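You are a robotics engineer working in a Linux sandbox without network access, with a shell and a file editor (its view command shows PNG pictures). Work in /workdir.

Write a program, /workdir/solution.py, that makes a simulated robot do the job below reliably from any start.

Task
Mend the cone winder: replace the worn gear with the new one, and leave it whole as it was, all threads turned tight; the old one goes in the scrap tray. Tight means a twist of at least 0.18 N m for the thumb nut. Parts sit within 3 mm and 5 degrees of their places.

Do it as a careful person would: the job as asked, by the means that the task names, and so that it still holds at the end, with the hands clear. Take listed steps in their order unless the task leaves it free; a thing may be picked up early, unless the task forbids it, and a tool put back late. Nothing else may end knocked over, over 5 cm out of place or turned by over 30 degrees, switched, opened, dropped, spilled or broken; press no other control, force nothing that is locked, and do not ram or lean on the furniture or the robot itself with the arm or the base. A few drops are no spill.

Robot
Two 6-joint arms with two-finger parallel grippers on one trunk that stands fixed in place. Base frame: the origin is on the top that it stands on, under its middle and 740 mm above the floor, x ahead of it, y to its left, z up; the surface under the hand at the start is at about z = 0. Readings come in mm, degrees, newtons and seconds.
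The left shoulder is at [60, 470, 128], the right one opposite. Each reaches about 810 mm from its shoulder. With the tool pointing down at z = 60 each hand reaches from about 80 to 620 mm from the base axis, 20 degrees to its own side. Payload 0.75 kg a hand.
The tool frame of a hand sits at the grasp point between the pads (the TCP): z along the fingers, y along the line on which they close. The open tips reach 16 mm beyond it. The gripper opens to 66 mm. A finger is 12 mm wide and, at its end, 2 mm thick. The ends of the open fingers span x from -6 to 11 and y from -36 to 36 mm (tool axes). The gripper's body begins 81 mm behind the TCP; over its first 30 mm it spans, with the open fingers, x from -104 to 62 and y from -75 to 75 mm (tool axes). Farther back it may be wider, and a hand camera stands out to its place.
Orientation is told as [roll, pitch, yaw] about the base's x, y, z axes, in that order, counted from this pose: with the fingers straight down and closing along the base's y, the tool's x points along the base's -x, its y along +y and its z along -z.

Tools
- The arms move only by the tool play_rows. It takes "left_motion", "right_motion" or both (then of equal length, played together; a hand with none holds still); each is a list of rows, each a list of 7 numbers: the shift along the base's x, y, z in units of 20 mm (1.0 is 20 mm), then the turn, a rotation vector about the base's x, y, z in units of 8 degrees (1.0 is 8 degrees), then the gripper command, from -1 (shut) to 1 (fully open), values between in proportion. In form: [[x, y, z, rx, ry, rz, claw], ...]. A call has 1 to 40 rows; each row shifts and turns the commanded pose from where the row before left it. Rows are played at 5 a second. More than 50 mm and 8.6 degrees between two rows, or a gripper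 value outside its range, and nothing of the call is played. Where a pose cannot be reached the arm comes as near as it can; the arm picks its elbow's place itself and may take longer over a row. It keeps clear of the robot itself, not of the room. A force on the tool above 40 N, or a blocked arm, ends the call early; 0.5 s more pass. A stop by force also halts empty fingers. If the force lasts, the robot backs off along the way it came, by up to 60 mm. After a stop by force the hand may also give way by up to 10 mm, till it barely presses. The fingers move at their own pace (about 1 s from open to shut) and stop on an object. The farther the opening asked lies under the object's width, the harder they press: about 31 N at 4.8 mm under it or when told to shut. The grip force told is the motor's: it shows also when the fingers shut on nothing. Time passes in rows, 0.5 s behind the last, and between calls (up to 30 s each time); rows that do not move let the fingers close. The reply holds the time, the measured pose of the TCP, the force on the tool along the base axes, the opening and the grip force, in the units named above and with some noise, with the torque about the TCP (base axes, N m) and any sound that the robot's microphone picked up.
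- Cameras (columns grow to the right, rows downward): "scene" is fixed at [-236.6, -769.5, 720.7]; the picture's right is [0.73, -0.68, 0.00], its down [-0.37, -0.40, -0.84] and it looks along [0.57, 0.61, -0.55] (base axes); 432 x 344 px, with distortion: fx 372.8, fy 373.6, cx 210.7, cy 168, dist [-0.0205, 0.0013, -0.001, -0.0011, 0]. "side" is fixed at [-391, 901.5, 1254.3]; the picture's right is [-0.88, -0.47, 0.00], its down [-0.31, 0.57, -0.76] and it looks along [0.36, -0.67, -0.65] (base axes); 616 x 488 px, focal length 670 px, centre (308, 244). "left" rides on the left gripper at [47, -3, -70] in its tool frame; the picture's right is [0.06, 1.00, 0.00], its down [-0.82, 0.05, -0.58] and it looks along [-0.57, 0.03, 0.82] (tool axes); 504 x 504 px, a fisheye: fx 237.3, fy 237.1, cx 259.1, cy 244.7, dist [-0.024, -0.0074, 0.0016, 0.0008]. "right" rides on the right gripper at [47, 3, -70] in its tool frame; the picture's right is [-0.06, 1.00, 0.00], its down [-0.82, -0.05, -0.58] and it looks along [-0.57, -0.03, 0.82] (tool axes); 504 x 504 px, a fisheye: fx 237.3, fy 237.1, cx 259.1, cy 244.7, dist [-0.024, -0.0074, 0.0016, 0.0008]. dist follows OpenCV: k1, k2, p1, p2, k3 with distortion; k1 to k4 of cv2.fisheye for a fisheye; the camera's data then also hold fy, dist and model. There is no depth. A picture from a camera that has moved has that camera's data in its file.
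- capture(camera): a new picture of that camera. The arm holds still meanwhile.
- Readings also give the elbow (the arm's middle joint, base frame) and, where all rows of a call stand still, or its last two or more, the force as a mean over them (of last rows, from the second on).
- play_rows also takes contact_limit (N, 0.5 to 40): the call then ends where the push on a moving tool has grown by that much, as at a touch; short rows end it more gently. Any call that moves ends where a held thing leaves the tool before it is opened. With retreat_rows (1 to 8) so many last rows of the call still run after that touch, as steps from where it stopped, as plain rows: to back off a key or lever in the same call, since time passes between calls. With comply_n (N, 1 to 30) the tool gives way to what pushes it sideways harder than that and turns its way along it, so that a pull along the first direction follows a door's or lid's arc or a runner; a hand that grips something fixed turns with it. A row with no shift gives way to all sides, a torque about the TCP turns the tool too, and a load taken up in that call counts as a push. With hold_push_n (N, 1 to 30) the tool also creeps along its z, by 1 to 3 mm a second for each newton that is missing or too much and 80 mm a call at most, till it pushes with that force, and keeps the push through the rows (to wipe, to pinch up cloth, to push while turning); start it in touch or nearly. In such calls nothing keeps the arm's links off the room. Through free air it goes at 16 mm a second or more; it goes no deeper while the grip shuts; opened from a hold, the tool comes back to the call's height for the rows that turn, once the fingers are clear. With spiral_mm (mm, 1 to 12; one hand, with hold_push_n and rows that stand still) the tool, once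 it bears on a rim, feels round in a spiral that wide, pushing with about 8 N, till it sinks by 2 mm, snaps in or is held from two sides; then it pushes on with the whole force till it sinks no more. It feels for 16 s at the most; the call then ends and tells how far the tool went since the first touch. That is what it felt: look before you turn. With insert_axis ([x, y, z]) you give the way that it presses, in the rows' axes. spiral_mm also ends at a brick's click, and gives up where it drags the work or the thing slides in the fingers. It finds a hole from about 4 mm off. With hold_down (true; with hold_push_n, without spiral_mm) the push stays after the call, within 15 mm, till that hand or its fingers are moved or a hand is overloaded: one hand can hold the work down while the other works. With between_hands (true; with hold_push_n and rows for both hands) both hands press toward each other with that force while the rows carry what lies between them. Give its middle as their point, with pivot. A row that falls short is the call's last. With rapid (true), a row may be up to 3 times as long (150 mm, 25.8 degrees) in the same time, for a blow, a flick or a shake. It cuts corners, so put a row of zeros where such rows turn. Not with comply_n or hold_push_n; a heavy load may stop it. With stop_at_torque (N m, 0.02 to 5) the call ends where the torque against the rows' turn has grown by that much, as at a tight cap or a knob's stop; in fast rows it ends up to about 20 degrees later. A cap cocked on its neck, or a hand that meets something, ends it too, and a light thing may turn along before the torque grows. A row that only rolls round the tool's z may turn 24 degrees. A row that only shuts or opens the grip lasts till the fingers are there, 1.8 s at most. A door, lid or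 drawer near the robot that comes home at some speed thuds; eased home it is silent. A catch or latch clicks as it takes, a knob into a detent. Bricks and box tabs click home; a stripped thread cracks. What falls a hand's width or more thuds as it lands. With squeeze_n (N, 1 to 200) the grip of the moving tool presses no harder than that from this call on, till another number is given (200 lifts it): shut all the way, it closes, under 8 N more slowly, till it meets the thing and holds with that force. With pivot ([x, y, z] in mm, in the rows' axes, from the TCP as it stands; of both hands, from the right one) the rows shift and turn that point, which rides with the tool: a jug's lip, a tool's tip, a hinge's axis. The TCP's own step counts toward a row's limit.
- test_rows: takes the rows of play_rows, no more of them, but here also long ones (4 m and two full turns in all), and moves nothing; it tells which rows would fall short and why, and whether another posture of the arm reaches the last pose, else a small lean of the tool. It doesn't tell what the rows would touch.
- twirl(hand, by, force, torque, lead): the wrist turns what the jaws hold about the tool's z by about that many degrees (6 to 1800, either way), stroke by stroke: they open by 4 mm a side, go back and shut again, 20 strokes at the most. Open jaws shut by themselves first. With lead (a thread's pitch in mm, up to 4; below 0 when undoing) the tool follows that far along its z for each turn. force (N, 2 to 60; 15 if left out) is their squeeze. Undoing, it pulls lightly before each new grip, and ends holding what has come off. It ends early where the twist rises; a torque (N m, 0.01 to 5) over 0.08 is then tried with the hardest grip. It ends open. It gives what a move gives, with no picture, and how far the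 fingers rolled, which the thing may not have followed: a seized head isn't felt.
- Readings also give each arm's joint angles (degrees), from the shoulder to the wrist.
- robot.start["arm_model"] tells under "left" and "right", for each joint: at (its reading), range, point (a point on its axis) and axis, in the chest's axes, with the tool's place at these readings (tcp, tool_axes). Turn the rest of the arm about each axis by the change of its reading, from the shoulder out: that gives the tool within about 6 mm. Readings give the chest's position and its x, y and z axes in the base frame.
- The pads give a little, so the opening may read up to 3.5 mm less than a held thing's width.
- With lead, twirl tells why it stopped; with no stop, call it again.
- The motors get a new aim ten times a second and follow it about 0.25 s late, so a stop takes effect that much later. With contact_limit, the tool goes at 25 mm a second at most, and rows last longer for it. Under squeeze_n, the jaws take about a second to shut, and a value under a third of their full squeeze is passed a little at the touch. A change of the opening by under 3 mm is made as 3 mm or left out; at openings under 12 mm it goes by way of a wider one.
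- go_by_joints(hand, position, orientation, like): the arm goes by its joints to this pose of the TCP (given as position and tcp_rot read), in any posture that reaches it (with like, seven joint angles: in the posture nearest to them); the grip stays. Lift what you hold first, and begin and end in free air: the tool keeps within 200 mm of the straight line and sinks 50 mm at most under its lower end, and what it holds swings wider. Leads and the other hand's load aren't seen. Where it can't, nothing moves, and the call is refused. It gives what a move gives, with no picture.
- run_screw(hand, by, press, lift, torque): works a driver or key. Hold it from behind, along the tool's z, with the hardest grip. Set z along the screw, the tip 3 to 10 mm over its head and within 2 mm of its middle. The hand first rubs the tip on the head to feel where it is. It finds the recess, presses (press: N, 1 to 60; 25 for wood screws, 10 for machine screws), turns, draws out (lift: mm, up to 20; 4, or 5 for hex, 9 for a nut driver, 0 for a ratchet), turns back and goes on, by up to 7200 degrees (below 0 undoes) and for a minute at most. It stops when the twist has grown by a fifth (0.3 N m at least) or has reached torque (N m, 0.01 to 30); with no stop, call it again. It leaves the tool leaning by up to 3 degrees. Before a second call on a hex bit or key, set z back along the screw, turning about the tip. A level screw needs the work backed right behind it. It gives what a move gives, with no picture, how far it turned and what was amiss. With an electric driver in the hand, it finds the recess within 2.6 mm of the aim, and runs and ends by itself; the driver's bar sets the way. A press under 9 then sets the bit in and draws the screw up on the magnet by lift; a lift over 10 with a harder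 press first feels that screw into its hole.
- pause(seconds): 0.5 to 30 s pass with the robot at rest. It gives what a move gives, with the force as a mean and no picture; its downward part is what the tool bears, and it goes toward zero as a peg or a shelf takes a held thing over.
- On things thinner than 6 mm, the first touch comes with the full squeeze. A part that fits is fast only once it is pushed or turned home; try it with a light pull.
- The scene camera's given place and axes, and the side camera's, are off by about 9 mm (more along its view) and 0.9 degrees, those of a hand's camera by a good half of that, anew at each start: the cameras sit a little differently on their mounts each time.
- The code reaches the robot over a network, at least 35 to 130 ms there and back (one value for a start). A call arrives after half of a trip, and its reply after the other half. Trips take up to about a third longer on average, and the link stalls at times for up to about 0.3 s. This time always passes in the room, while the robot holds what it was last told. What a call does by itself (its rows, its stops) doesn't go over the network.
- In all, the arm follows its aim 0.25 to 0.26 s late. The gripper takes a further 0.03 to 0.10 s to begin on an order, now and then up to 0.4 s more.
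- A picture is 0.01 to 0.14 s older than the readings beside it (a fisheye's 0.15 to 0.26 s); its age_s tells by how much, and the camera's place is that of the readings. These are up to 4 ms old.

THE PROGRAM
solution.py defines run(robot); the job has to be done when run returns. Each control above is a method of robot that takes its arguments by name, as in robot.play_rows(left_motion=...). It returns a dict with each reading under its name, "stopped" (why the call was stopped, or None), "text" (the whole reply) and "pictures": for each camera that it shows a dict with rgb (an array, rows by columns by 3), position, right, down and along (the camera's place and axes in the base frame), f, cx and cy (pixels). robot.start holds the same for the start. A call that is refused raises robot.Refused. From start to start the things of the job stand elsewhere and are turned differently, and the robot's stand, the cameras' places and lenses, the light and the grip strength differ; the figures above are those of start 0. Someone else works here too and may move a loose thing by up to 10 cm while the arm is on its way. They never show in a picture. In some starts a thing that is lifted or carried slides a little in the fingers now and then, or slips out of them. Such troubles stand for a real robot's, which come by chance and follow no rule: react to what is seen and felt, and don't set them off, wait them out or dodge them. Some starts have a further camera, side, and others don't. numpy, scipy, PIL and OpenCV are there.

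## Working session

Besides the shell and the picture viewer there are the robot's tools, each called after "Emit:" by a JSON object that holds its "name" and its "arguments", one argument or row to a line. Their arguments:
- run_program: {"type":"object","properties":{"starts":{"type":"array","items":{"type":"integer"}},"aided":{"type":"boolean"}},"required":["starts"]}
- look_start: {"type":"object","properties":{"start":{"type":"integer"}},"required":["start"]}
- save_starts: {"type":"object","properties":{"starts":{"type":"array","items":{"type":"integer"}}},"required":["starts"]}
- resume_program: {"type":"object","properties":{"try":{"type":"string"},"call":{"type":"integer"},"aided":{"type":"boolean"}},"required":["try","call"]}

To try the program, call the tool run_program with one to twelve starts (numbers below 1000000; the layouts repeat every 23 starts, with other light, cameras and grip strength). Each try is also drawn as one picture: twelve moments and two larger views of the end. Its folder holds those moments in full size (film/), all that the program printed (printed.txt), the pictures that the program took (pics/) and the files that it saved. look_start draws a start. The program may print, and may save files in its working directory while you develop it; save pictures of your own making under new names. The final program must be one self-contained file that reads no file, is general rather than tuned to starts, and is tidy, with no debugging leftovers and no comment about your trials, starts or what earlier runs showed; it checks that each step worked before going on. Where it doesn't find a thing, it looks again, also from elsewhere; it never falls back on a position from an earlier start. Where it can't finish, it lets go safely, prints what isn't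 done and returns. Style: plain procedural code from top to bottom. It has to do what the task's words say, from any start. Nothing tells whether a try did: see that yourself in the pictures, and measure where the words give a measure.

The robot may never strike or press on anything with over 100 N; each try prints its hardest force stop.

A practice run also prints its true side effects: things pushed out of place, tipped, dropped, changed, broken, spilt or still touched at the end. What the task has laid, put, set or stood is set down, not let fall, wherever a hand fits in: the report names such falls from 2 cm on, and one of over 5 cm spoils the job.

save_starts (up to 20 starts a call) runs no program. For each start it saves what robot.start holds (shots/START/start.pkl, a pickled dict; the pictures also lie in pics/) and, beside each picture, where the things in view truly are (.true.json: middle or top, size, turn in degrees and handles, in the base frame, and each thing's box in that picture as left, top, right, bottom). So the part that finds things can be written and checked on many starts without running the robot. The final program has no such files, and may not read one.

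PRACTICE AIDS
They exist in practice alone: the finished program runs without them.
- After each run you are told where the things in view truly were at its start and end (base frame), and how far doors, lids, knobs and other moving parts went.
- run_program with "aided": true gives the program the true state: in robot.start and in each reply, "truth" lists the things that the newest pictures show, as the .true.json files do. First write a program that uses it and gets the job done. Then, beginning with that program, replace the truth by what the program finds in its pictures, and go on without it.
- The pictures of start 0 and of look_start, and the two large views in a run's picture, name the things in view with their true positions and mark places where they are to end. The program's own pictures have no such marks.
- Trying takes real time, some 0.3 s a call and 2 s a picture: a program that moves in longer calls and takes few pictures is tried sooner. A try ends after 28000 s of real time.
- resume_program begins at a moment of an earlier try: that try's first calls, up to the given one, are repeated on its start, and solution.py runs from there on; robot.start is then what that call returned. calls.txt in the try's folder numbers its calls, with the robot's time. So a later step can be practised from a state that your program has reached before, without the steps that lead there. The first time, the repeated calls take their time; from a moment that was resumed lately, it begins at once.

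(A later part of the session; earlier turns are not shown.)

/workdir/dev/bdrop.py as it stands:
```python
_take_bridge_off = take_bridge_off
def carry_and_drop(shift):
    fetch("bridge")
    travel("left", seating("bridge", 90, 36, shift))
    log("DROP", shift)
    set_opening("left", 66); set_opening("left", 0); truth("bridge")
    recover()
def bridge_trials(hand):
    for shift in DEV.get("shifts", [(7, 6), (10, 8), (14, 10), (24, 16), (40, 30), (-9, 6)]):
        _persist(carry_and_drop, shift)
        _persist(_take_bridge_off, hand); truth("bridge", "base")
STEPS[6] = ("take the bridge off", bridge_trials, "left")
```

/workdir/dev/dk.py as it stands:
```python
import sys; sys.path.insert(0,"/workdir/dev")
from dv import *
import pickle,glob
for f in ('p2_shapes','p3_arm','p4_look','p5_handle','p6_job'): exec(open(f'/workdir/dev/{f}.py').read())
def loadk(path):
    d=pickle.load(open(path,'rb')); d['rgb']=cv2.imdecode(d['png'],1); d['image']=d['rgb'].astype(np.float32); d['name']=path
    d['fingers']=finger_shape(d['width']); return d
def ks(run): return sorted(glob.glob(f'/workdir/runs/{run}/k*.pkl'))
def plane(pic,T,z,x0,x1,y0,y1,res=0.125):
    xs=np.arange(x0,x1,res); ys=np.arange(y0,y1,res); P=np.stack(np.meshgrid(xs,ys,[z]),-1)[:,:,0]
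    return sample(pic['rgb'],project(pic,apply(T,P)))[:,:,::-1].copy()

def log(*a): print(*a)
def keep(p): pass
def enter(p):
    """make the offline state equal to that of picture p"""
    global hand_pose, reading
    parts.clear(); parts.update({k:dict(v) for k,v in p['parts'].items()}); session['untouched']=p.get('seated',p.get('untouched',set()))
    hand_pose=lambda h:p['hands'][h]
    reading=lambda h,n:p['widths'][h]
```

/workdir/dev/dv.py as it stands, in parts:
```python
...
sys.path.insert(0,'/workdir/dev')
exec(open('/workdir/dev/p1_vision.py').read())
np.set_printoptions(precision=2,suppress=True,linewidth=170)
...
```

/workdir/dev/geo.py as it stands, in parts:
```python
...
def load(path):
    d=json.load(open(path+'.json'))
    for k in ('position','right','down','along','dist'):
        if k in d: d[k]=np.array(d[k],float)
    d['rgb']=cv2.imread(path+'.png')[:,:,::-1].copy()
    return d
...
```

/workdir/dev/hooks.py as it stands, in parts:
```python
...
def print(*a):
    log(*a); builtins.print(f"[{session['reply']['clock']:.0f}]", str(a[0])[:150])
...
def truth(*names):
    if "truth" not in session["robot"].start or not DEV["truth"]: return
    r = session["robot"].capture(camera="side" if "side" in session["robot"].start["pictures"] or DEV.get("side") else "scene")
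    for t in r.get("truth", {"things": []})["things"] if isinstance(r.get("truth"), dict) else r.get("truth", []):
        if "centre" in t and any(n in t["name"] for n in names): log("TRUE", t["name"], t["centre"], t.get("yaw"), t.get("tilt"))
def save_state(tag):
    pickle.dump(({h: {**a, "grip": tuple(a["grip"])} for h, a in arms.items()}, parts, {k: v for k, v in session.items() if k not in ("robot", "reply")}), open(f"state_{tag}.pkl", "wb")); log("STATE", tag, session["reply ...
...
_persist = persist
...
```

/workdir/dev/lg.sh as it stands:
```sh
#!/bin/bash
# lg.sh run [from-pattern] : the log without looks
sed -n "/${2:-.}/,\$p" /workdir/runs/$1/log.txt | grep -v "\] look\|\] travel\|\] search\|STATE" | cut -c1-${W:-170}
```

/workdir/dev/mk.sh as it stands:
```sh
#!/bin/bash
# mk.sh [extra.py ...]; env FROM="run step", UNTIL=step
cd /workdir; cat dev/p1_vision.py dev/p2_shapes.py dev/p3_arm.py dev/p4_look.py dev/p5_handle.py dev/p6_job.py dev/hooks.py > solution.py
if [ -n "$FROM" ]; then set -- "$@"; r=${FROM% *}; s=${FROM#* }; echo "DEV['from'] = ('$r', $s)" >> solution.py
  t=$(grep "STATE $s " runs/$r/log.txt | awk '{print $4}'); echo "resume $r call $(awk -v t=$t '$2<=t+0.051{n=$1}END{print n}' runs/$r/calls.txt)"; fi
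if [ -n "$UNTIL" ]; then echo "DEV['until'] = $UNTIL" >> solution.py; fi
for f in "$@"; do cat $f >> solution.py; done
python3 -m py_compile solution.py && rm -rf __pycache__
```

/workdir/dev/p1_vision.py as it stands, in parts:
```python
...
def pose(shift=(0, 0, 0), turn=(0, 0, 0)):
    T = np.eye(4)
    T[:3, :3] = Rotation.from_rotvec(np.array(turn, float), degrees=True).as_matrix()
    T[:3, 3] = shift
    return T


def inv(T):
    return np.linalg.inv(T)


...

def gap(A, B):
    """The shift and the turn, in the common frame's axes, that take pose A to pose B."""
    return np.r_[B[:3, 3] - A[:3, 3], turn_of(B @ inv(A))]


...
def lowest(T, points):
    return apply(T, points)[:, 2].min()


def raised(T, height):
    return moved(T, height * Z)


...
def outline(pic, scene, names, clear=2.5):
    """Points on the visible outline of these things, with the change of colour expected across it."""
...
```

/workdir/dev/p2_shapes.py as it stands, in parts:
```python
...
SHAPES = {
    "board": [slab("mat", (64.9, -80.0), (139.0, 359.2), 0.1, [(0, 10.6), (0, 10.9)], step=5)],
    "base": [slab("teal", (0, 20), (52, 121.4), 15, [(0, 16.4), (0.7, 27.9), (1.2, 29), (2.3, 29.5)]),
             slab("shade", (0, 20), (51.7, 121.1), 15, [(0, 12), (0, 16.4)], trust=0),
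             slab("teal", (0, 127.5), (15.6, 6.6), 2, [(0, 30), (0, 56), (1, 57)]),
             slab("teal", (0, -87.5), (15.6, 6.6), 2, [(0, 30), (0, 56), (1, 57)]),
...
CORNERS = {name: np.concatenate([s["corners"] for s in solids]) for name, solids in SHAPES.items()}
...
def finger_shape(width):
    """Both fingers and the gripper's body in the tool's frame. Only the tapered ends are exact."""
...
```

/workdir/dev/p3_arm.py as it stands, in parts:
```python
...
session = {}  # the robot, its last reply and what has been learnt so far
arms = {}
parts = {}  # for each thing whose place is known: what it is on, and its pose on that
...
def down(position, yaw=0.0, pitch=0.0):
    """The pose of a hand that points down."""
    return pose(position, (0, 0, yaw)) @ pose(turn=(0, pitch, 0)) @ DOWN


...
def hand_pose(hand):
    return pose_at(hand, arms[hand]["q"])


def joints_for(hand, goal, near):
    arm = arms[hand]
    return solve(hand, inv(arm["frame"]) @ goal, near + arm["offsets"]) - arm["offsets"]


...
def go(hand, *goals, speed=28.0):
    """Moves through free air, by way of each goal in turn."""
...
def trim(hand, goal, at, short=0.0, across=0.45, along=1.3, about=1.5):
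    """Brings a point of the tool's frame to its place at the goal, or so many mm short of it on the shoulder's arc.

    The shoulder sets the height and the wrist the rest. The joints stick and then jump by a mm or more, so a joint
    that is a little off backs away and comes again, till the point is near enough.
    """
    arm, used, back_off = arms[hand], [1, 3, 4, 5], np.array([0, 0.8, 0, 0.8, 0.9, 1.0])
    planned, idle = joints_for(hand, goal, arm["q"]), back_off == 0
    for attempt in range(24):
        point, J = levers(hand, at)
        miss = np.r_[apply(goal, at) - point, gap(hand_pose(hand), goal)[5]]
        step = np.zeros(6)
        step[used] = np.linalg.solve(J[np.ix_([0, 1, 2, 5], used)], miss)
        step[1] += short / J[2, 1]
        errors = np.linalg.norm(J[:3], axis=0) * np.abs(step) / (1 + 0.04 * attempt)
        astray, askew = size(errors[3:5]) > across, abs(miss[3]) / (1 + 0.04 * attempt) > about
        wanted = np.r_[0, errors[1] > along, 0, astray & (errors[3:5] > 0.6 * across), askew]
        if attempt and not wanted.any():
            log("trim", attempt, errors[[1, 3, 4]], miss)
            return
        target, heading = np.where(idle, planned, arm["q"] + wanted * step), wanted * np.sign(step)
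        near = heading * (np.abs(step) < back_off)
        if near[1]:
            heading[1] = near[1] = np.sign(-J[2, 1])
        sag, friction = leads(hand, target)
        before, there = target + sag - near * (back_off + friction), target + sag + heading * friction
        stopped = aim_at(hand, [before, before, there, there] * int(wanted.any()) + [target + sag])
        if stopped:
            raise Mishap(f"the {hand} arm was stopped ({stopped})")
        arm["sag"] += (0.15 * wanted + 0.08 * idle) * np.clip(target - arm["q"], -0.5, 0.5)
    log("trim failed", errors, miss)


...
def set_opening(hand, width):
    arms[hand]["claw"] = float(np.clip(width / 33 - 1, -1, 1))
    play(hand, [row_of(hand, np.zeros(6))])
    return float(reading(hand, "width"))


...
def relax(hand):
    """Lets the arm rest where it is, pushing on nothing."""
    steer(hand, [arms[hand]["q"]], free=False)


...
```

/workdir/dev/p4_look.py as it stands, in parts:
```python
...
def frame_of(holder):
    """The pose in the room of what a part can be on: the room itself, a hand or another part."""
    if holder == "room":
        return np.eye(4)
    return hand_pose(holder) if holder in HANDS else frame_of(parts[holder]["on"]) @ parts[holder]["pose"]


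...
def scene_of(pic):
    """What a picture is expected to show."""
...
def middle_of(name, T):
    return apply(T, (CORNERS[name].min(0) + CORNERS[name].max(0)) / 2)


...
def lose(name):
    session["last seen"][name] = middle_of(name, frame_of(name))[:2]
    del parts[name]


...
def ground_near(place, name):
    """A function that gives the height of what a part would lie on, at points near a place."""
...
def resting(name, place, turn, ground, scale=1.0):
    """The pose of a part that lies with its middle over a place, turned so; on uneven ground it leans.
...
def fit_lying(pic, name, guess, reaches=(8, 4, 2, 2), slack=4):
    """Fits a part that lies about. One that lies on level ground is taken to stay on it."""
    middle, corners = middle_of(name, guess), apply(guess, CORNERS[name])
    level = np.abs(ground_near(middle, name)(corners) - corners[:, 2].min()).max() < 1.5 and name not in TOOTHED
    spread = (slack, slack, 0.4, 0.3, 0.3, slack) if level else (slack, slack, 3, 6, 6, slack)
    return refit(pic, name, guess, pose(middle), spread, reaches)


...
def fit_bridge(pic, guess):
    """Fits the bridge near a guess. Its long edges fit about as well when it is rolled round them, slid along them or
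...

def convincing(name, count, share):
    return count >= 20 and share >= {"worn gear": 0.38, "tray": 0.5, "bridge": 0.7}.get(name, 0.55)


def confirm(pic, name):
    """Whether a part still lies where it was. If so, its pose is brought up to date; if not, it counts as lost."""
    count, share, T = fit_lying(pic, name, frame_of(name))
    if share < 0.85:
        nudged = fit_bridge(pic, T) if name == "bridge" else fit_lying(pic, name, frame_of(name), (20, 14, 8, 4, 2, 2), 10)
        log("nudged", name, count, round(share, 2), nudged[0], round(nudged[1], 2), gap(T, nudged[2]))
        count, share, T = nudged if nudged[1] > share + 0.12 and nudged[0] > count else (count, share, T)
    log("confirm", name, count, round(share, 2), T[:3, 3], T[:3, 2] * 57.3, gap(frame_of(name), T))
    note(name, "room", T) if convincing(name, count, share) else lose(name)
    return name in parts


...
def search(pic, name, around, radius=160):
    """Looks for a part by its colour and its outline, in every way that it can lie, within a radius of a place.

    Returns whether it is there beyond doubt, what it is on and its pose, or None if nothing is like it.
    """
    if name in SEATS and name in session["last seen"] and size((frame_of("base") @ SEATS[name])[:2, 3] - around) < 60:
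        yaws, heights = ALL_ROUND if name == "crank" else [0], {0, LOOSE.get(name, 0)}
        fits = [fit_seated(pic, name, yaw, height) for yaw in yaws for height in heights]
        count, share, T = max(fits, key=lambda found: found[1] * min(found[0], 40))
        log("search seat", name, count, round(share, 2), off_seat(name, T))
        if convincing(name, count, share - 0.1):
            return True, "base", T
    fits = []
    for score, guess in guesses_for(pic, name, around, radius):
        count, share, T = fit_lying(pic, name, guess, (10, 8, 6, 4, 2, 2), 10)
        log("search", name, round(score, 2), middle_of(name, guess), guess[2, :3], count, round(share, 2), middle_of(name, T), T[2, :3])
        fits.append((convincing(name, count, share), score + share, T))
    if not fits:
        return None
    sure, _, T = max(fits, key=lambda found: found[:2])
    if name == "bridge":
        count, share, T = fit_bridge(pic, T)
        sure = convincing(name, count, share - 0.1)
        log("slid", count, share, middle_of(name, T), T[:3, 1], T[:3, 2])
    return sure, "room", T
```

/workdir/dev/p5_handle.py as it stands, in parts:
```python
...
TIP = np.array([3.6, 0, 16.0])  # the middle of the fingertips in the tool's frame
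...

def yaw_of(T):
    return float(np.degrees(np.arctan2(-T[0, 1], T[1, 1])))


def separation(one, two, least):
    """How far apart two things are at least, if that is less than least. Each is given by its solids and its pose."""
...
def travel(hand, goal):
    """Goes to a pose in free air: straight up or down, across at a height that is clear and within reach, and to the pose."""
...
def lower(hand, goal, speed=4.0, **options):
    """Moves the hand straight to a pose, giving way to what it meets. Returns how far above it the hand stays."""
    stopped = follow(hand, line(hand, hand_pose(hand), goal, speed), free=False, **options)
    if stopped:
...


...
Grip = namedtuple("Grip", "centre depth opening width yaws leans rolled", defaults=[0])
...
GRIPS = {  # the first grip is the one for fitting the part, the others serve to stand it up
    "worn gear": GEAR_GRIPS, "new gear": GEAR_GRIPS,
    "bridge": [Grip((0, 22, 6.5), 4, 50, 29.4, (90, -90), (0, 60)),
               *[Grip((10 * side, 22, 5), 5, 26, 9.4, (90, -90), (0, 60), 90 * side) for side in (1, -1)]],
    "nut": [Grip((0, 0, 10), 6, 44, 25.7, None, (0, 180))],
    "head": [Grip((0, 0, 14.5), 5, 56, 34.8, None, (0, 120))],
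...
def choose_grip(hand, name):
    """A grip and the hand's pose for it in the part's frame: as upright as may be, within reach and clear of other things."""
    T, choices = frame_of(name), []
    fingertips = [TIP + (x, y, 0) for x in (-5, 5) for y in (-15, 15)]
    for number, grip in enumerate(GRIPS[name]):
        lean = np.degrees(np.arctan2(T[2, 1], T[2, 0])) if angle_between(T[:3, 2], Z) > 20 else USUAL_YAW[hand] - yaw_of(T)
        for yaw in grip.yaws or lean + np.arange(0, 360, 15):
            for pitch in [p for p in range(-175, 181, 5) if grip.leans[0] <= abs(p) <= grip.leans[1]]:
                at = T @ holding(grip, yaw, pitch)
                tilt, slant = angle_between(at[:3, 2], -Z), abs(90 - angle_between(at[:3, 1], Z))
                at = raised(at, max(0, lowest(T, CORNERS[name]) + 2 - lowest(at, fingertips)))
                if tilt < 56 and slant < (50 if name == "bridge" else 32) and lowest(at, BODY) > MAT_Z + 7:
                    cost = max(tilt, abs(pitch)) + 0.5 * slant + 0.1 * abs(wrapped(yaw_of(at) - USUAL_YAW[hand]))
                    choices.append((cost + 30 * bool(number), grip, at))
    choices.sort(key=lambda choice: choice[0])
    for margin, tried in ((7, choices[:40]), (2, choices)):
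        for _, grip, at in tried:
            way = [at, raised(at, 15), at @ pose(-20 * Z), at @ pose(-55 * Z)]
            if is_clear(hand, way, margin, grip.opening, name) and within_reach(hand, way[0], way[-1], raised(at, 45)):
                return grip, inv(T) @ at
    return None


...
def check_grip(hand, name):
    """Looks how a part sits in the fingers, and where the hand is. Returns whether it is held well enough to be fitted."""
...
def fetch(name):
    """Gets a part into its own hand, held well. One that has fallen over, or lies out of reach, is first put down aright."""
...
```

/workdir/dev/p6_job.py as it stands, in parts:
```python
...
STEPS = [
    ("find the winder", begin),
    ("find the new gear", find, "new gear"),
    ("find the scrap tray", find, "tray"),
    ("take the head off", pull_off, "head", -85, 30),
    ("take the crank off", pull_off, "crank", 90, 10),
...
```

View /workdir/v/a1.png

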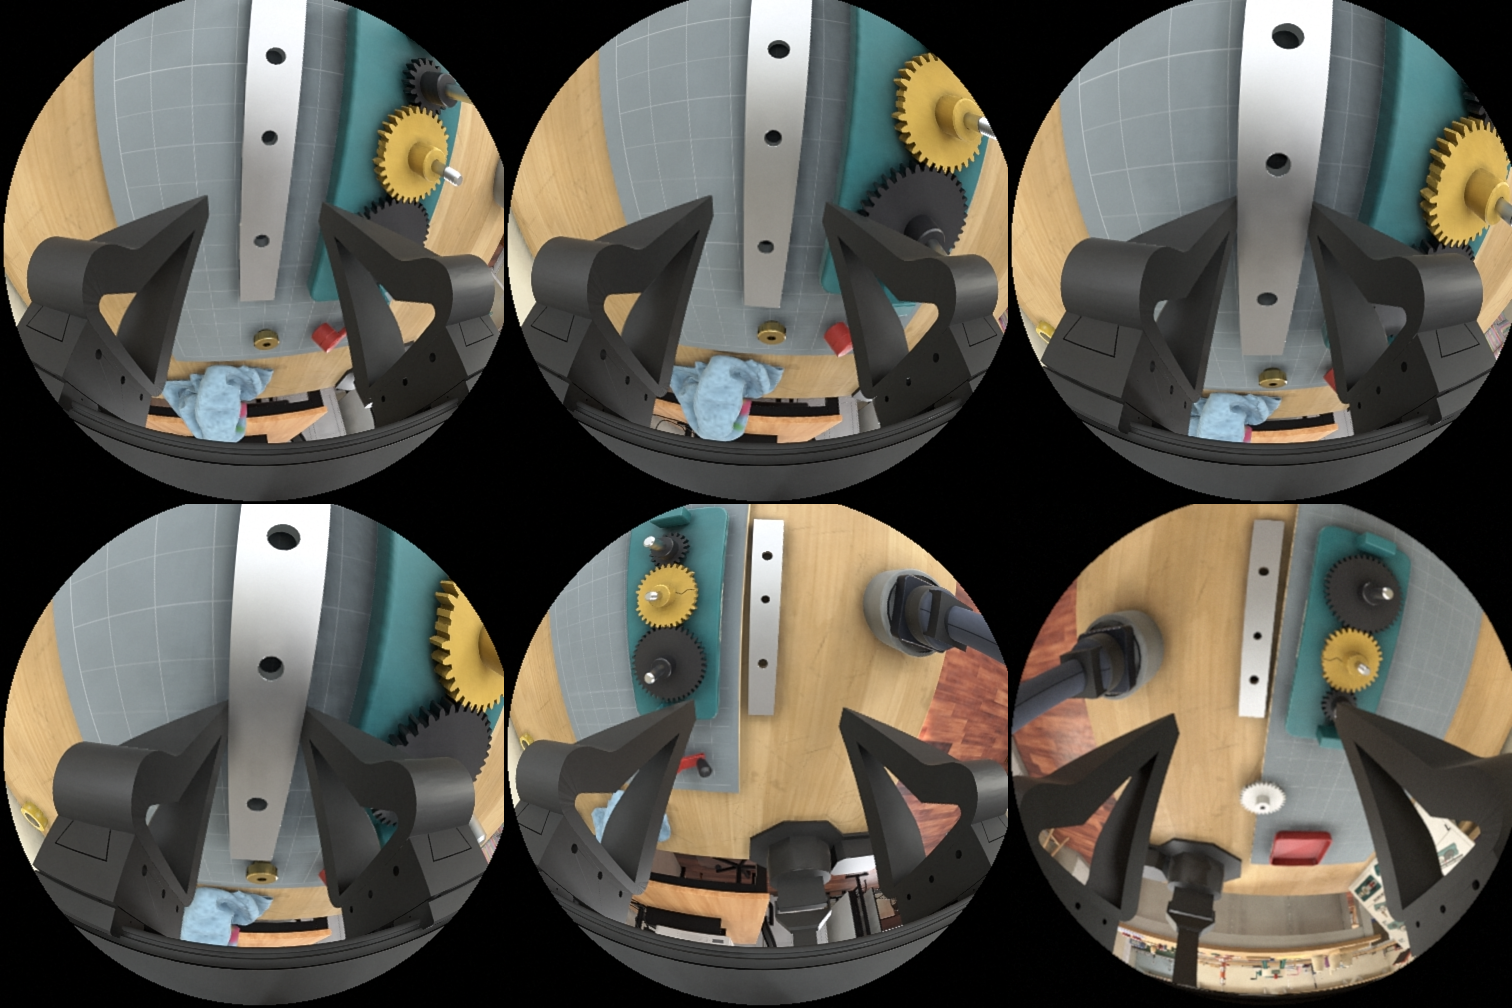

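```bash
cd /workdir && cat > dev/e24.py <<'EOF'
exec(open("/workdir/dev/dk.py").read())
import time
np.set_printoptions(precision=1, suppress=True, linewidth=200)
def log(*a): pass
run=sys.argv[1]; name=sys.argv[3]
K={int(k.split('_')[-1][:-4]):k for k in ks(run)}
arms.update(pickle.load(open(f'/workdir/runs/{run}/trace.pkl','rb'))[1])
for i in eval(sys.argv[2]):
    p=loadk(K[i]); enter(p); session['last seen']={}
    print(i, p['hand'], confirm(p,name), frame_of(name)[:3,3], 'lowest', lowest(frame_of(name),CORNERS[name]))
    t=time.time(); c=choose_grip(p['hand'],name)
    print(round(time.time()-t,1), c and (c[0], (frame_of(name)@c[1])[:3,3], (frame_of(name)@c[1])[:3,2]))
EOF
python3 dev/e24.py 056_start602 "[41,42]" bridge
python3 - <<'EOF'
p='/workdir/dev/p5_handle.py'; s=open(p).read()
s=s.replace("""    fingertips = [TIP + (x, y, 0) for x in (-5, 5) for y in (-15, 15)]
    for number, grip in enumerate(GRIPS[name]):
""","""    fingertips = [TIP + (x, y, 0) for x in (-5, 5) for y in (-15, 15)]
    for number, grip in enumerate(GRIPS[name]):
        opened = np.concatenate([s["corners"] for s in finger_shape(grip.opening)[:-2]])
""")
s=s.replace("""at = raised(at, max(0, lowest(T, CORNERS[name]) + 2 - lowest(at, fingertips)))""","""at = raised(at, max(0, lowest(T, CORNERS[name]) + 2 - lowest(at, fingertips), min(2.1 - lowest(at, opened), 6)))""")
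open(p,'w').write(s)
EOF
python3 dev/e24.py 056_start602 "[41,42]" bridge
```

```text
41 left True [-98.7   8.1  -1.4] lowest -4.808766547600969
0.4 None
42 right True [-98.6   8.5  -0.9] lowest -4.7536622461482345
0.4 None
41 left True [-98.7   8.1  -1.4] lowest -4.808766547600969
0.5 None
42 right True [-98.6   8.5  -0.9] lowest -4.7536622461482345
0.6 None
```

```bash
cd /workdir && python3 - <<'EOF'
p='/workdir/dev/p5_handle.py'; s=open(p).read()
s=s.replace("""        opened = np.concatenate([s["corners"] for s in finger_shape(grip.opening)[:-2]])
""","")
s=s.replace(""", min(2.1 - lowest(at, opened), 6)))""","))")
open(p,'w').write(s)
EOF
cat > dev/e25.py <<'EOF'
exec(open("/workdir/dev/dk.py").read())
import time
np.set_printoptions(precision=1, suppress=True, linewidth=200)
def log(*a): pass
run=sys.argv[1]
K={int(k.split('_')[-1][:-4]):k for k in ks(run)}
ims=[]
def show(p,T):
    sc=scene_of(p); sc['bridge']=(SHAPES['bridge'],p['room']@T); e=outline(p,sc,['bridge'])
    im=cv2.resize(p['rgb'][:,:,::-1],None,fx=3,fy=3,interpolation=cv2.INTER_CUBIC)
    for u in e['pixels']: cv2.circle(im,tuple(((u+.5)*3-.5).round().astype(int)),0,(0,0,255),-1)
    c=(e['pixels'].mean(0)*3).astype(int); im=np.pad(im,[(400,400),(400,400),(0,0)])
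    ims.append(im[c[1]:c[1]+800,c[0]+280:c[0]+520])
for i in eval(sys.argv[2]):
    p=loadk(K[i]); enter(p); parts.pop('bridge',None); session['last seen']={}
    place=(p['hands'][p['hand']]@pose((35,0,0)))[:2,3]
    r=search(p,'bridge',place)
    if r is None: print(i,'none',place); continue
    T=r[2]; c,s,_=fit_lying(p,'bridge',T)
    print(i,r[0],c,round(s,2),middle_of('bridge',T),'roll',round(np.degrees(np.arctan2(T[0,2],T[2,2]))),flush=True)
    m=middle_of('bridge',T); R=resting('bridge',m,pose(turn=yaw_of(T)*Z),ground_near(m,'bridge'),0.85)
    c,s,T2=fit_lying(p,'bridge',R)
    print('   rest',c,round(s,2),middle_of('bridge',T2),'roll',round(np.degrees(np.arctan2(T2[0,2],T2[2,2]))),flush=True)
    show(p,T); show(p,T2)
cv2.imwrite('/workdir/v/a1.png',np.hstack(ims[:8]))
EOF
python3 dev/e25.py 056_start602 "[3,40,41,42,4,10,26,27,33]"
```

```text
3 True 169 0.84 [96.4 24.8 13.3] roll -30
   rest 205 0.68 [93.3 25.1 16. ] roll 0
40 True 282 0.92 [-101.    27.8    2.3] roll 19
   rest 217 0.69 [-98.4  28.    5.1] roll 0
41 True 300 0.95 [-98.   28.1   5. ] roll 0
   rest 300 0.95 [-98.   28.2   5.1] roll 0
42 True 281 0.87 [-98.2  28.7   3.9] roll 10
   rest 289 0.91 [-98.   28.2   5.2] roll 0
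4 True 316 1.0 [93.2 25.1 16. ] roll 1
   rest 316 1.0 [93.3 25.  16. ] roll 0
10 True 271 0.93 [95.2 28.2 14. ] roll -31
   rest 210 0.7 [92.3 28.4 16. ] roll 0
26 True 321 0.99 [62.3 36.9 24.9] roll 42
   rest 140 0.6 [61.8 37.  26.6] roll 22
27 True 323 1.0 [62.4 36.7 24.5] roll 42
   rest 123 0.4 [61.  37.1 27.4] roll 23
33 True 299 1.0 [90.  53.4 15.2] roll -4
   rest 304 1.0 [89.8 53.4 16. ] roll 0
```

View /workdir/v/a1.png

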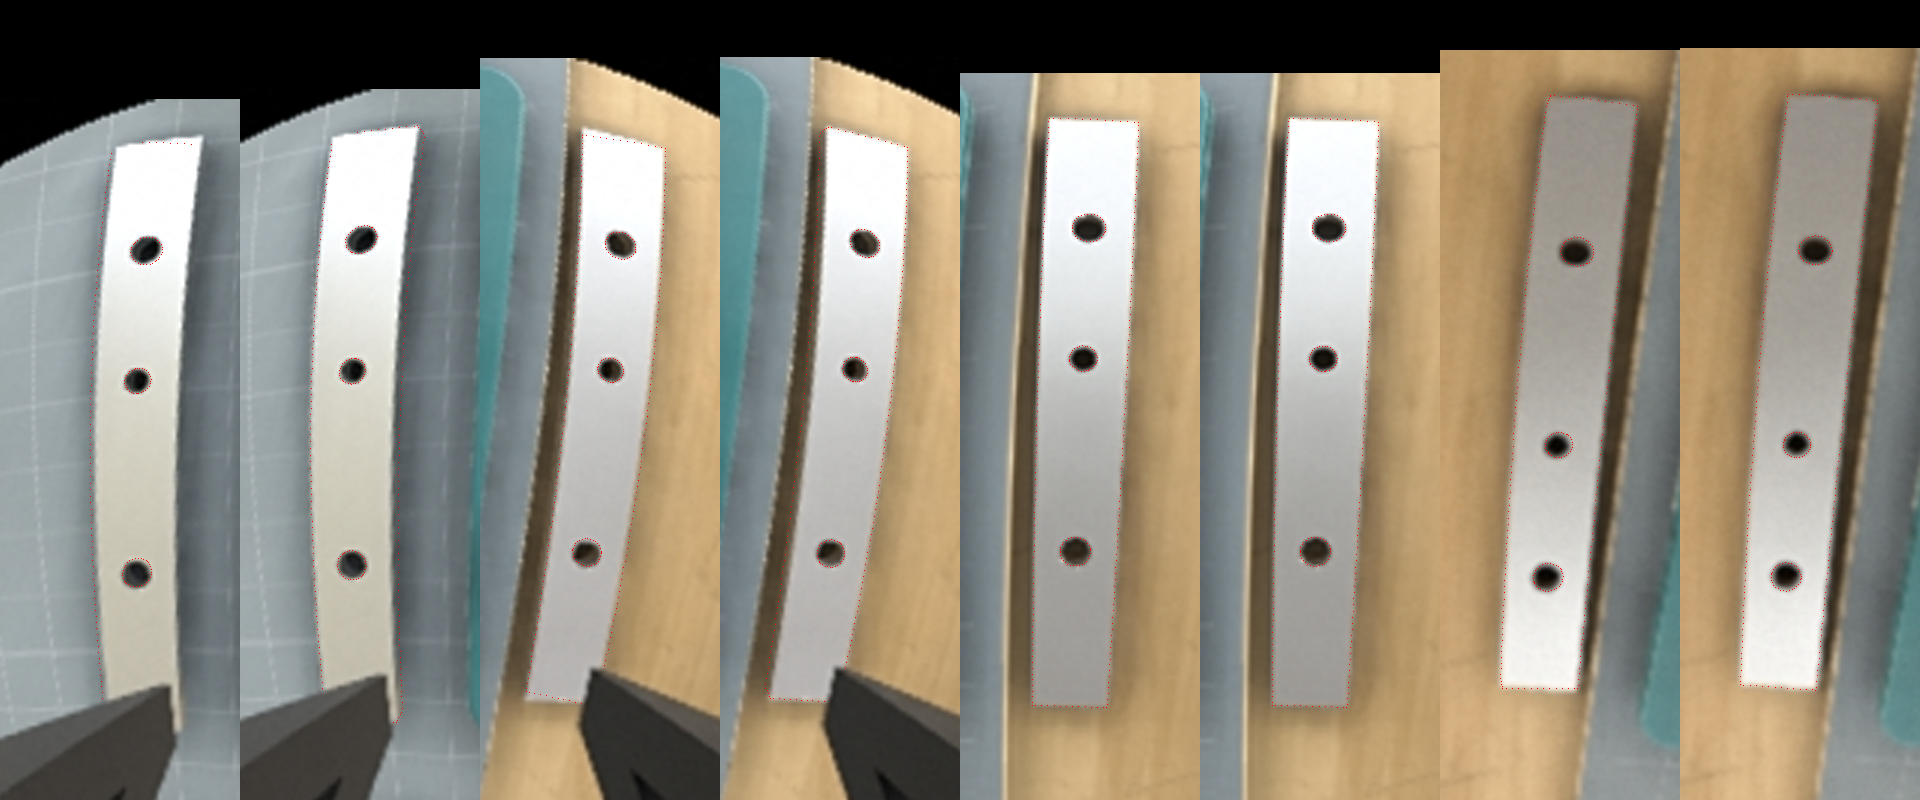

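```bash
cd /workdir && python3 - <<'EOF'
p='/workdir/dev/p4_look.py'; s=open(p).read()
s=s.replace('''def convincing(name, count, share):''','''def rather_flat(pic, count, share, T):
    """A fit of the bridge, or one that lies flat if that is as good: its sides mirror the ground, so it can seem rolled."""
    place = middle_of("bridge", T)
    flat = fit_lying(pic, "bridge", resting("bridge", place, pose(turn=yaw_of(T) * Z), ground_near(place, "bridge"), 0.85))
    return flat if flat[1] > share - 0.05 else (count, share, T)


def convincing(name, count, share):''')
s=s.replace('''        count, share, T = nudged if nudged[1] > share + 0.12 and nudged[0] > count else (count, share, T)
''','''        count, share, T = nudged if nudged[1] > share + 0.12 and nudged[0] > count else (count, share, T)
    if name == "bridge":
        count, share, T = rather_flat(pic, count, share, T)
''')
s=s.replace('''        count, share, T = fit_bridge(pic, T)
        sure =''','''        count, share, T = rather_flat(pic, *fit_bridge(pic, T))
        sure =''')
open(p,'w').write(s)
p='/workdir/dev/p5_handle.py'; s=open(p).read()
s=s.replace('''def yaw_of(T):
    return float(np.degrees(np.arctan2(-T[0, 1], T[1, 1])))


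''','')
s=s.replace('Grip((0, 22, 6.5), 4, 50, 29.4,','Grip((0, 22, 6.5), 4, 44, 29.4,')
open(p,'w').write(s)
p='/workdir/dev/p1_vision.py'; s=open(p).read()
s=s.replace('''def gap(A, B):''','''def yaw_of(T):
    return float(np.degrees(np.arctan2(-T[0, 1], T[1, 1])))


def gap(A, B):''')
open(p,'w').write(s)
EOF
python3 dev/e24.py 056_start602 "[4,5,6,27,28,29,41,42]" bridge
```

```text
4 left True [92.7  5.  11.2] lowest 10.89468139310996
0.1 (Grip(centre=(0, 22, 6.5), depth=4, opening=44, width=29.4, yaws=(90, -90), leans=(0, 60), rolled=0), array([93.5, 30.6, 29.6]), array([-0., -0., -1.]))
5 left True [92.5  5.  11.1] lowest 10.793190512117626
0.1 (Grip(centre=(0, 22, 6.5), depth=4, opening=44, width=29.4, yaws=(90, -90), leans=(0, 60), rolled=0), array([93.2, 30.5, 29.6]), array([-0.,  0., -1.]))
6 left True [92.9  4.9 11.1] lowest 10.859978759681479
0.1 (Grip(centre=(0, 22, 6.5), depth=4, opening=44, width=29.4, yaws=(90, -90), leans=(0, 60), rolled=0), array([93.6, 30.5, 29.6]), array([-0., -0., -1.]))
27 left True [58.8 16.8 20.9] lowest 10.709076050098274
0.4 (Grip(centre=(0, 22, 6.5), depth=4, opening=44, width=29.4, yaws=(90, -90), leans=(0, 60), rolled=0), array([71.4, 43.2, 34.7]), array([-0.7, -0.1, -0.7]))
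28 left True [59.  16.5 22. ] lowest 11.263416400465232
0.2 (Grip(centre=(0, 22, 6.5), depth=4, opening=44, width=29.4, yaws=(90, -90), leans=(0, 60), rolled=0), array([71.5, 43. , 35.4]), array([-0.7, -0.1, -0.7]))
29 left True [58.9 17.1 21.6] lowest 11.03991277620952
0.1 (Grip(centre=(0, 22, 6.5), depth=4, opening=44, width=29.4, yaws=(90, -90), leans=(0, 60), rolled=0), array([71.5, 43.5, 35. ]), array([-0.7, -0.1, -0.7]))
41 left True [-97.6   8.2   0.2] lowest -0.018640847493738844
0.3 (Grip(centre=(0, 22, 6.5), depth=4, opening=44, width=29.4, yaws=(90, -90), leans=(0, 60), rolled=0), array([-98.2,  33.8,  18.7]), array([ 0.,  0., -1.]))
42 right True [-97.6   8.1   0.2] lowest -0.019872055996612292
0.3 (Grip(centre=(0, 22, 6.5), depth=4, opening=44, width=29.4, yaws=(90, -90), leans=(0, 60), rolled=0), array([-98. ,  26.5,  18.8]), array([-0.,  0., -1.]))
```

```bash
cd /workdir && python3 - <<'EOF'
p='/workdir/dev/p5_handle.py'; s=open(p).read()
s=s.replace("""    T, choices = frame_of(name), []
    fingertips = [TIP + (x, y, 0) for x in (-5, 5) for y in (-15, 15)]
""","""    T, choices = frame_of(name), []
    fingertips, floor = [TIP + (x, y, 0) for x in (-5, 5) for y in (-15, 15)], max(lowest(T, CORNERS[name]), 0.6)
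""")
s=s.replace("at = raised(at, max(0, lowest(T, CORNERS[name]) + 2 - lowest(at, fingertips)))","at = raised(at, max(0, floor + 2 - lowest(at, fingertips)))")
open(p,'w').write(s)
EOF
echo "DEV['shifts']=[(3,2),(-3,1),(5,0),(1,9),(-9,6),(-22,0)]" > /tmp/x.py; FROM="053_start602 6" UNTIL=7 dev/mk.sh dev/bdrop.py /tmp/x.py
```

```text
resume 053_start602 call 212
```

Emit:
{"name": "resume_program", "arguments": {
  "try": "053_start602",
  "call": 212,
  "aided": true
}}

```text
start 602: the program ran to its end; ended at 1100 s after 349 calls; force stops 1, the hardest at 42 N; side effects: winder bridge is still touched; picture: runs/057_start602/film.png
truly, at the start (base frame, mm): drive gear middle [255.0, 82.0, 58.0], turned -90.0 degrees; spindle gear middle [255.0, -40.0, 58.0], turned -90.0 degrees; new gear middle [186.0, -207.0, 23.0], turned 177.0 degrees; bridge plate middle [255.0, 30.0, 62.0], turned -90.0 degrees; thumb nut middle [255.0, 10.0, 75.0], turned -90.0 degrees; winding head middle [255.0, -40.0, 104.0], turned -90.0 degrees; winder crank middle [255.0, 99.0, 96.0], turned -90.0 degrees; worn gear middle [255.0, 10.0, 44.0], turned -84.0 degrees; scrap tray top [270.0, -340.0, 15.0], turned -90.0 degrees; cone winder base middle [255.0, 30.0, 44.0], turned -90.0 degrees; cone winder project board middle [320.0, -70.0, 6.0], turned -90.0 degrees; scrap tray middle [270.0, -340.0, 22.0], turned -90.0 degrees; paper tape roll middle [650.0, 220.0, 8.0], turned -90.0 degrees; blue t-shirt middle [422.0, 421.0, 34.0], its own corners (two of the hem, then the upper outer ends) [[422.0, 352.0, 2.0], [422.0, 409.0, 1.0], [516.0, 450.0, 1.0], [340.0, 362.0, 5.0]], the middle of its top edge [427.0, 512.0, 2.0], 21% lying open; cone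 winder leaflet middle [586.0, -409.0, 133.0], turned -89.0 degrees
truly, at the end (base frame, mm): drive gear middle [253.0, 84.0, 58.0], turned -91.0 degrees; spindle gear middle [251.0, -38.0, 58.0], turned -92.0 degrees; new gear middle [186.0, -207.0, 23.0], turned 177.0 degrees; bridge plate middle [399.0, 131.0, 16.0], turned -90.0 degrees; thumb nut middle [339.0, 221.0, 19.0], turned -136.0 degrees; winding head middle [354.0, -154.0, 46.0], turned -92.0 degrees; winder crank middle [249.0, 220.0, 33.0], turned -1.0 degrees; worn gear middle [252.0, 12.0, 44.0], turned -87.0 degrees; scrap tray top [270.0, -340.0, 15.0], turned -90.0 degrees; cone winder base middle [252.0, 32.0, 44.0], turned -91.0 degrees; scrap tray middle [270.0, -340.0, 22.0], turned -90.0 degrees; cone winder project board middle [320.0, -70.0, 6.0], turned -90.0 degrees; paper tape roll middle [650.0, 220.0, 8.0], turned -90.0 degrees; blue t-shirt middle [422.0, 421.0, 34.0], its own corners (two of the hem, then the upper outer ends) [[422.0, 352.0, 2.0], [422.0, 409.0, 1.0], [516.0, 450.0, 1.0], [340.0, 362.0, 5.0]], the middle of its top edge [427.0, 512.0, 2.0], 21% lying open; ribbon reel middle [640.0, 315.0, 11.0], turned -20.0 degrees; cone winder leaflet middle [586.0, -409.0, 133.0], turned -89.0 degrees
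[578] Mishap: the fingers shut to 0 mm on the bridge
[644] Mishap: the left arm was stopped (stopped in row 5 (left hand): the force on the tool passed its limit at 42 N (the readings are from after the stop);
[1100] The cone winder is mended, and the worn gear is in the scrap tray.
```

```bash
cd /workdir && W=170 dev/lg.sh 057_start602 | grep -v "^\[[0-9]*\] \(trim [0-9]\|grip\)" | grep -v "winder base" | head -120
```

```text
[419] STEP 7 bridge_trials left
[441] shut bridge left [-1.62 27.28 74.48] [-0.02 -0.23 88.76] F [0.9, -0.5, 1.7] M [-0.02, 0.1, -0.06] w 29.4 33.2 None []
[448] DROP (3, 2)
[451] TRUE bridge plate [253.0, 32.0, 62.0] -91.0 0
[479] shut bridge left [-2.26 28.56 75.18] [ 0.27 -0.09 88.38] F [-0.9, -0.7, -0.1] M [0.09, 0.07, -0.04] w 29.4 33.2 None []
[491] down bridge left [144.99 127.01  29.57] [ 0.69 -0.43 89.57] F [-2.0, 2.6, 14.6] M [0.06, 0.24, 0.03] w 29.4 33.2 None []
[491] TRUE bridge plate [400.0, 131.0, 16.0] -90.0 0
[498] DROP (-3, 1)
[500] TRUE bridge plate [162.0, 26.0, 5.0] -90.0 180
[517] slid 217 0.9908675799086758 [-92.95  15.61   5.15] [-0.  1.  0.] [-0. -0.  1.]
[528] confirm bridge 310 0.98 [-92.64  -4.18   0.22] [ 0.    0.02 57.3 ] [ 0.24  0.2  -0.02 -0.03  0.01 -0.03]
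[532] confirm bridge 286 0.97 [-92.51  -4.42   0.36] [ 0.   -0.03 57.3 ] [ 0.13 -0.24  0.14  0.05  0.   -0.01]
[534] confirm bridge 267 0.94 [-92.41  -4.46   0.4 ] [ 0.01 -0.01 57.3 ] [ 0.1  -0.04  0.04 -0.02  0.    0.04]
[575] trim failed [0.   4.68 0.   0.76 0.2  0.02] [-1.9   1.4  -8.68 -0.41]
[576] shut bridge left [-94.46  19.8   26.51] [ 0.47  1.2  90.52] F [5.9, -0.3, 20.9] M [0.01, -0.12, -0.05] w 0.0 24.5 None []
[578] Mishap: the fingers shut to 0 mm on the bridge
[597] slid 317 1.0 [-120.97   17.46    5.13] [-0.01  1.    0.  ] [ 0. -0.  1.]
[611] confirm bridge 277 0.99 [-119.92   -3.1     0.38] [-0.   -0.03 57.3 ] [ 0.79 -0.57  0.15  0.02 -0.02  0.04]
[613] confirm bridge 257 0.99 [-119.12   -4.99    0.33] [-0.01  0.02 57.3 ] [ 0.8  -1.89 -0.05 -0.06 -0.    0.09]
[644] Mishap: the left arm was stopped (stopped in row 5 (left hand): the force on the tool passed its limit at 42 N (the readings are from after the stop); the commanded
[664] nudged bridge 0 0.0 284 1.0 [ 8.87 -8.9   0.19 -0.16  0.44 -0.9 ]
[664] confirm bridge 284 1.0 [-110.18  -13.93    0.26] [ 0.   0.  57.3] [ 8.94 -8.94 -0.07  0.02  0.01 -0.9 ]
[670] confirm bridge 277 1.0 [-109.98  -14.22    0.3 ] [ 0.01  0.03 57.3 ] [ 0.2  -0.29  0.04 -0.03  0.01  0.1 ]
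[672] confirm bridge 248 0.99 [-109.82  -14.13    0.6 ] [ 0.01  0.01 57.3 ] [ 0.16  0.09  0.3   0.02  0.   -0.  ]
[712] shut bridge left [-112.83   10.86   16.64] [ 0.08 -0.04 89.31] F [-1.7, 0.8, 5.1] M [-0.01, 0.12, -0.04] w 29.4 33.2 None ['stops so far: 1, the hardest at 42 N']
[723] down bridge left [144.26 126.3   27.37] [ 0.42 -0.5  89.69] F [-3.4, 3.8, 23.5] M [0.16, 0.45, 0.06] w 29.4 33.3 None ['stops so far: 1, the hardest at 42 N']
[723] TRUE bridge plate [399.0, 131.0, 16.0] -90.0 180
[729] DROP (5, 0)
[733] TRUE bridge plate [337.0, 30.0, 16.0] -91.0 180
[749] slid 109 0.9646017699115044 [78.42 19.53 13.66] [ 0.03  1.   -0.04] [ 0.86 -0.01  0.51]
[766] nudged bridge 131 0.7 313 1.0 [  6.43   0.47  -1.23   0.95 -54.37   1.02]
[766] confirm bridge 306 1.0 [81.41 -0.27 11.16] [-0.    0.01 57.3 ] [  7.9    0.13  -0.83   0.37 -59.33   1.74]
[774] confirm bridge 289 1.0 [81.79 -0.16 11.3 ] [ 0.01  0.   57.3 ] [0.38 0.11 0.13 0.01 0.01 0.04]
[777] confirm bridge 277 1.0 [81.59 -0.05 11.4 ] [ 0.01  0.01 57.3 ] [-0.2   0.11  0.1  -0.01 -0.    0.01]
[808] shut bridge left [82.5  26.71 28.  ] [ 0.26 -0.42 89.09] F [-0.8, 0.9, -0.5] M [-0.01, -0.06, 0.0] w 29.4 33.2 None ['stops so far: 1, the hardest at 42 N']
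[815] down bridge left [144.13 128.02  27.71] [ 0.85 -0.53 90.2 ] F [-2.7, 2.0, 14.7] M [-0.09, 0.36, -0.04] w 29.4 32.5 None ['stops so far: 1, the hardest at 42 N']
[816] TRUE bridge plate [399.0, 131.0, 16.0] -90.0 180
[822] DROP (1, 9)
[825] TRUE bridge plate [252.0, 41.0, 89.0] -91.0 180
[836] down bridge left [144.64 128.76  30.08] [ 1.73 -1.67 90.2 ] F [-3.4, 1.5, 13.4] M [-0.07, 0.23, 0.04] w 29.4 33.5 None ['stops so far: 1, the hardest at 42 N']
[837] TRUE bridge plate [399.0, 131.0, 16.0] -90.0 180
[843] DROP (-9, 6)
[846] TRUE bridge plate [188.0, 38.0, 25.0] -91.0 42
[862] slid 76 0.23529411764705882 [-236.32   22.99   29.59] [ 0.99 -0.02  0.11] [-0.09  0.48  0.87]
[895] slid 217 1.0 [-66.33  27.57  24.16] [0.02 1.   0.01] [-0.68  0.01  0.73]
[910] confirm bridge 317 0.99 [-63.38   7.57  21.23] [-38.8    0.76  42.16] [-0.    0.02  0.83 -0.43  0.16 -0.07]
[939] confirm bridge 288 1.0 [-63.15   7.44  21.52] [-38.54   0.71  42.39] [ 0.23 -0.13  0.29  0.06  0.35  0.01]
[942] confirm bridge 277 0.99 [-63.33   7.16  21.49] [-38.01   0.73  42.87] [-0.19 -0.27 -0.03 -0.02  0.71  0.  ]
[949] shut bridge left [-74.31  35.92  35.88] [-43.11 -20.11  79.09] F [0.4, 1.2, 0.0] M [-0.01, 0.09, -0.03] w 29.4 32.7 None ['stops so far: 1, the hardest at 42 N']
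[977] down bridge left [146.69 130.26  29.96] [-11.87  11.64  89.59] F [-3.1, 5.6, 3.3] M [0.04, 0.17, -0.08] w 29.4 33.2 None ['stops so far: 1, the hardest at 42 N']
[986] confirm bridge 316 1.0 [146.57 102.28  11.13] [ 0.   0.  57.3] [ 0.11  0.96 -0.61  0.18  0.32 -0.02]
[990] confirm bridge 293 1.0 [146.3  102.31  11.08] [-0.    0.08 57.3 ] [-0.27  0.03 -0.05 -0.07 -0.    0.04]
[992] confirm bridge 280 1.0 [146.79 102.03  11.36] [ 0.    0.02 57.3 ] [ 0.49 -0.28  0.29  0.06  0.   -0.02]
[1004] shut bridge left [146.87 127.63  30.04] [-0.13  0.18 89.99] F [-0.9, 1.5, 0.1] M [-0.02, 0.01, 0.0] w 29.4 33.0 None ['stops so far: 1, the hardest at 42 N']
[1010] down bridge left [144.86 126.09  30.11] [ 0.42 -0.03 89.9 ] F [-4.7, 3.6, 12.1] M [0.17, -0.03, -0.06] w 29.4 33.3 None ['stops so far: 1, the hardest at 42 N']
[1011] TRUE bridge plate [399.0, 131.0, 16.0] -90.0 0
[1017] DROP (-22, 0)
[1020] TRUE bridge plate [165.0, 28.0, 12.0] -84.0 164
[1036] slid 278 0.8825396825396825 [-89.21  17.47  12.39] [-0.1   0.99 -0.03] [-0.26 -0.    0.97]
[1056] nudged bridge 233 0.74 285 0.93 [-1.15 -0.36 -2.32 -0.31  8.73 -0.26]
[1056] confirm bridge 285 0.93 [-87.49  -2.77   5.52] [-6.39  0.26 56.94] [-1.57 -0.35 -2.69 -0.21  8.64 -0.31]
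[1077] confirm bridge 268 0.92 [-86.14  -3.04   7.18] [-12.52   0.19  55.91] [ 1.35 -0.28  1.67  0.02 -6.22  0.32]
[1080] confirm bridge 261 0.94 [-85.91  -2.88   8.39] [-14.66  -0.01  55.39] [ 0.23  0.17  1.2   0.19 -2.2   0.06]
[1086] shut bridge left [-93.16  16.85  25.88] [  7.16 -15.87 -84.  ] F [-0.2, -1.0, 0.4] M [0.01, -0.03, 0.01] w 29.4 33.4 None ['stops so far: 1, the hardest at 42 N']
[1099] down bridge left [144.66 119.84  30.09] [ -3.99  -3.28 -90.24] F [-2.1, 1.7, 5.8] M [0.29, 0.19, 0.0] w 29.4 33.2 None ['stops so far: 1, the hardest at 42 N']
[1100] TRUE bridge plate [399.0, 131.0, 16.0] -90.0 180
[1100] The cone winder is mended, and the worn gear is in the scrap tray.
```

```bash
cd /workdir && grep -c "trim failed" runs/05[03]_start*/log.txt | tr '\n' ' '; echo; cat runs/05[03]_start*/log.txt | grep "\] trim [0-9]" | awk '{print $3}' | sort -n | uniq -c | tr '\n' ';'; grep -h "trim failed" runs/05[03]_start*/log.txt
python3 - <<'EOF'
p='/workdir/dev/p3_arm.py'; s=open(p).read()
s=s.replace("""    that is a little off backs away and comes again, till the point is near enough.
""","""    that is a little off backs away and comes again, till the point is near enough. Its misses teach the leads, unless
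    something is in the way.
""")
s=s.replace("""    planned, idle = joints_for(hand, goal, arm["q"]), back_off == 0
""","""    planned, idle, first_sag, stuck = joints_for(hand, goal, arm["q"]), back_off == 0, arm["sag"], 0
""")
s=s.replace("""            log("trim", attempt, errors[[1, 3, 4]], miss)
            return
""","""            log("trim", attempt, errors[[1, 3, 4]], miss)
            return
        stuck = stuck + 1 if step[1] * J[2, 1] < -3.5 else 0
        if stuck > 4:
            break
""")
s=s.replace("""        arm["sag"] += (0.15 * wanted + 0.08 * idle) * np.clip(target - arm["q"], -0.5, 0.5)
""","""        arm["sag"] = arm["sag"] + (0.15 * wanted + 0.08 * idle) * np.clip(target - arm["q"], -0.5, 0.5)
    arm["sag"] = first_sag
""")
open(p,'w').write(s)
EOF
sed -n '/^def trim/,/^def arrive/p' dev/p3_arm.py
```

```text
runs/050_start202/log.txt:0 runs/050_start207/log.txt:0 runs/050_start208/log.txt:0 runs/050_start209/log.txt:0 runs/050_start211/log.txt:0 runs/050_start324/log.txt:0 runs/050_start400/log.txt:0 runs/050_start404/log.txt:0 runs/053_start600/log.txt:0 runs/053_start601/log.txt:0 runs/053_start602/log.txt:0 runs/053_start603/log.txt:0 runs/053_start604/log.txt:0 runs/053_start605/log.txt:0 runs/053_start606/log.txt:0 runs/053_start607/log.txt:0 runs/053_start608/log.txt:0 runs/053_start609/log.txt:0 runs/053_start610/log.txt:0 runs/053_start611/log.txt:0 
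    226 1;    194 2;     92 3;     72 4;     34 5;     18 6;     19 7;     12 8;      5 9;      1 10;      4 11;      1 12;      1 13;      2 14;def trim(hand, goal, at, short=0.0, across=0.45, along=1.3, about=1.5):
    """Brings a point of the tool's frame to its place at the goal, or so many mm short of it on the shoulder's arc.

    The shoulder sets the height and the wrist the rest. The joints stick and then jump by a mm or more, so a joint
    that is a little off backs away and comes again, till the point is near enough. Its misses teach the leads, unless
    something is in the way.
    """
    arm, used, back_off = arms[hand], [1, 3, 4, 5], np.array([0, 0.8, 0, 0.8, 0.9, 1.0])
    planned, idle, first_sag, stuck = joints_for(hand, goal, arm["q"]), back_off == 0, arm["sag"], 0
    for attempt in range(24):
        point, J = levers(hand, at)
        miss = np.r_[apply(goal, at) - point, gap(hand_pose(hand), goal)[5]]
        step = np.zeros(6)
        step[used] = np.linalg.solve(J[np.ix_([0, 1, 2, 5], used)], miss)
        step[1] += short / J[2, 1]
        errors = np.linalg.norm(J[:3], axis=0) * np.abs(step) / (1 + 0.04 * attempt)
        astray, askew = size(errors[3:5]) > across, abs(miss[3]) / (1 + 0.04 * attempt) > about
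        wanted = np.r_[0, errors[1] > along, 0, astray & (errors[3:5] > 0.6 * across), askew]
        if attempt and not wanted.any():
            log("trim", attempt, errors[[1, 3, 4]], miss)
            return
        stuck = stuck + 1 if step[1] * J[2, 1] < -3.5 else 0
        if stuck > 4:
            break
        target, heading = np.where(idle, planned, arm["q"] + wanted * step), wanted * np.sign(step)
        near = heading * (np.abs(step) < back_off)
        if near[1]:
            heading[1] = near[1] = np.sign(-J[2, 1])
        sag, friction = leads(hand, target)
        before, there = target + sag - near * (back_off + friction), target + sag + heading * friction
        stopped = aim_at(hand, [before, before, there, there] * int(wanted.any()) + [target + sag])
        if stopped:
            raise Mishap(f"the {hand} arm was stopped ({stopped})")
        arm["sag"] = arm["sag"] + (0.15 * wanted + 0.08 * idle) * np.clip(target - arm["q"], -0.5, 0.5)
    arm["sag"] = first_sag
    log("trim failed", errors, miss)


def arrive(hand, goal, at, short=0.0, **limits):
```

```bash
cd /workdir && cat > dev/bedge.py <<'EOF'
_take_bridge_off = take_bridge_off
def stand_on_edge():
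    fetch("bridge")
    back = inv(parts["bridge"]["pose"]); mid = pose(middle_of("bridge", np.eye(4)))
    def at(z, roll): return frame_of("base") @ pose((0, 12, z), roll * Y) @ inv(mid) @ back
    travel("left", at(150, 0))
    go("left", at(150, -45), at(150, -90), at(115, -90))
    check_grip("left", "bridge"); back = inv(parts["bridge"]["pose"])
    for _ in range(3):
        go("left", at(108, -90), speed=4); go("left", at(102, -90), speed=3)
        log("edge", middle_of("bridge", inv(frame_of("base")) @ frame_of("bridge")))
        if abs(middle_of("bridge", inv(frame_of("base")) @ frame_of("bridge"))[0]) < 1: break
    lower("left", at(98, -90)); relax("left")
    set_opening("left", 40); lose("bridge")
    go("left", hand_pose("left") @ pose(-40 * Z), speed=8)
    go("left", raised(hand_pose("left"), 80), down((-20, 60, 200), 90)); truth("bridge")
def bridge_trials(hand):
    _persist(stand_on_edge); save_state(66)
    _persist(_take_bridge_off, hand); truth("bridge", "base")
STEPS[6] = ("take the bridge off", bridge_trials, "left")
EOF
FROM="053_start602 6" UNTIL=7 dev/mk.sh dev/bedge.py
```

```text
resume 053_start602 call 212
```

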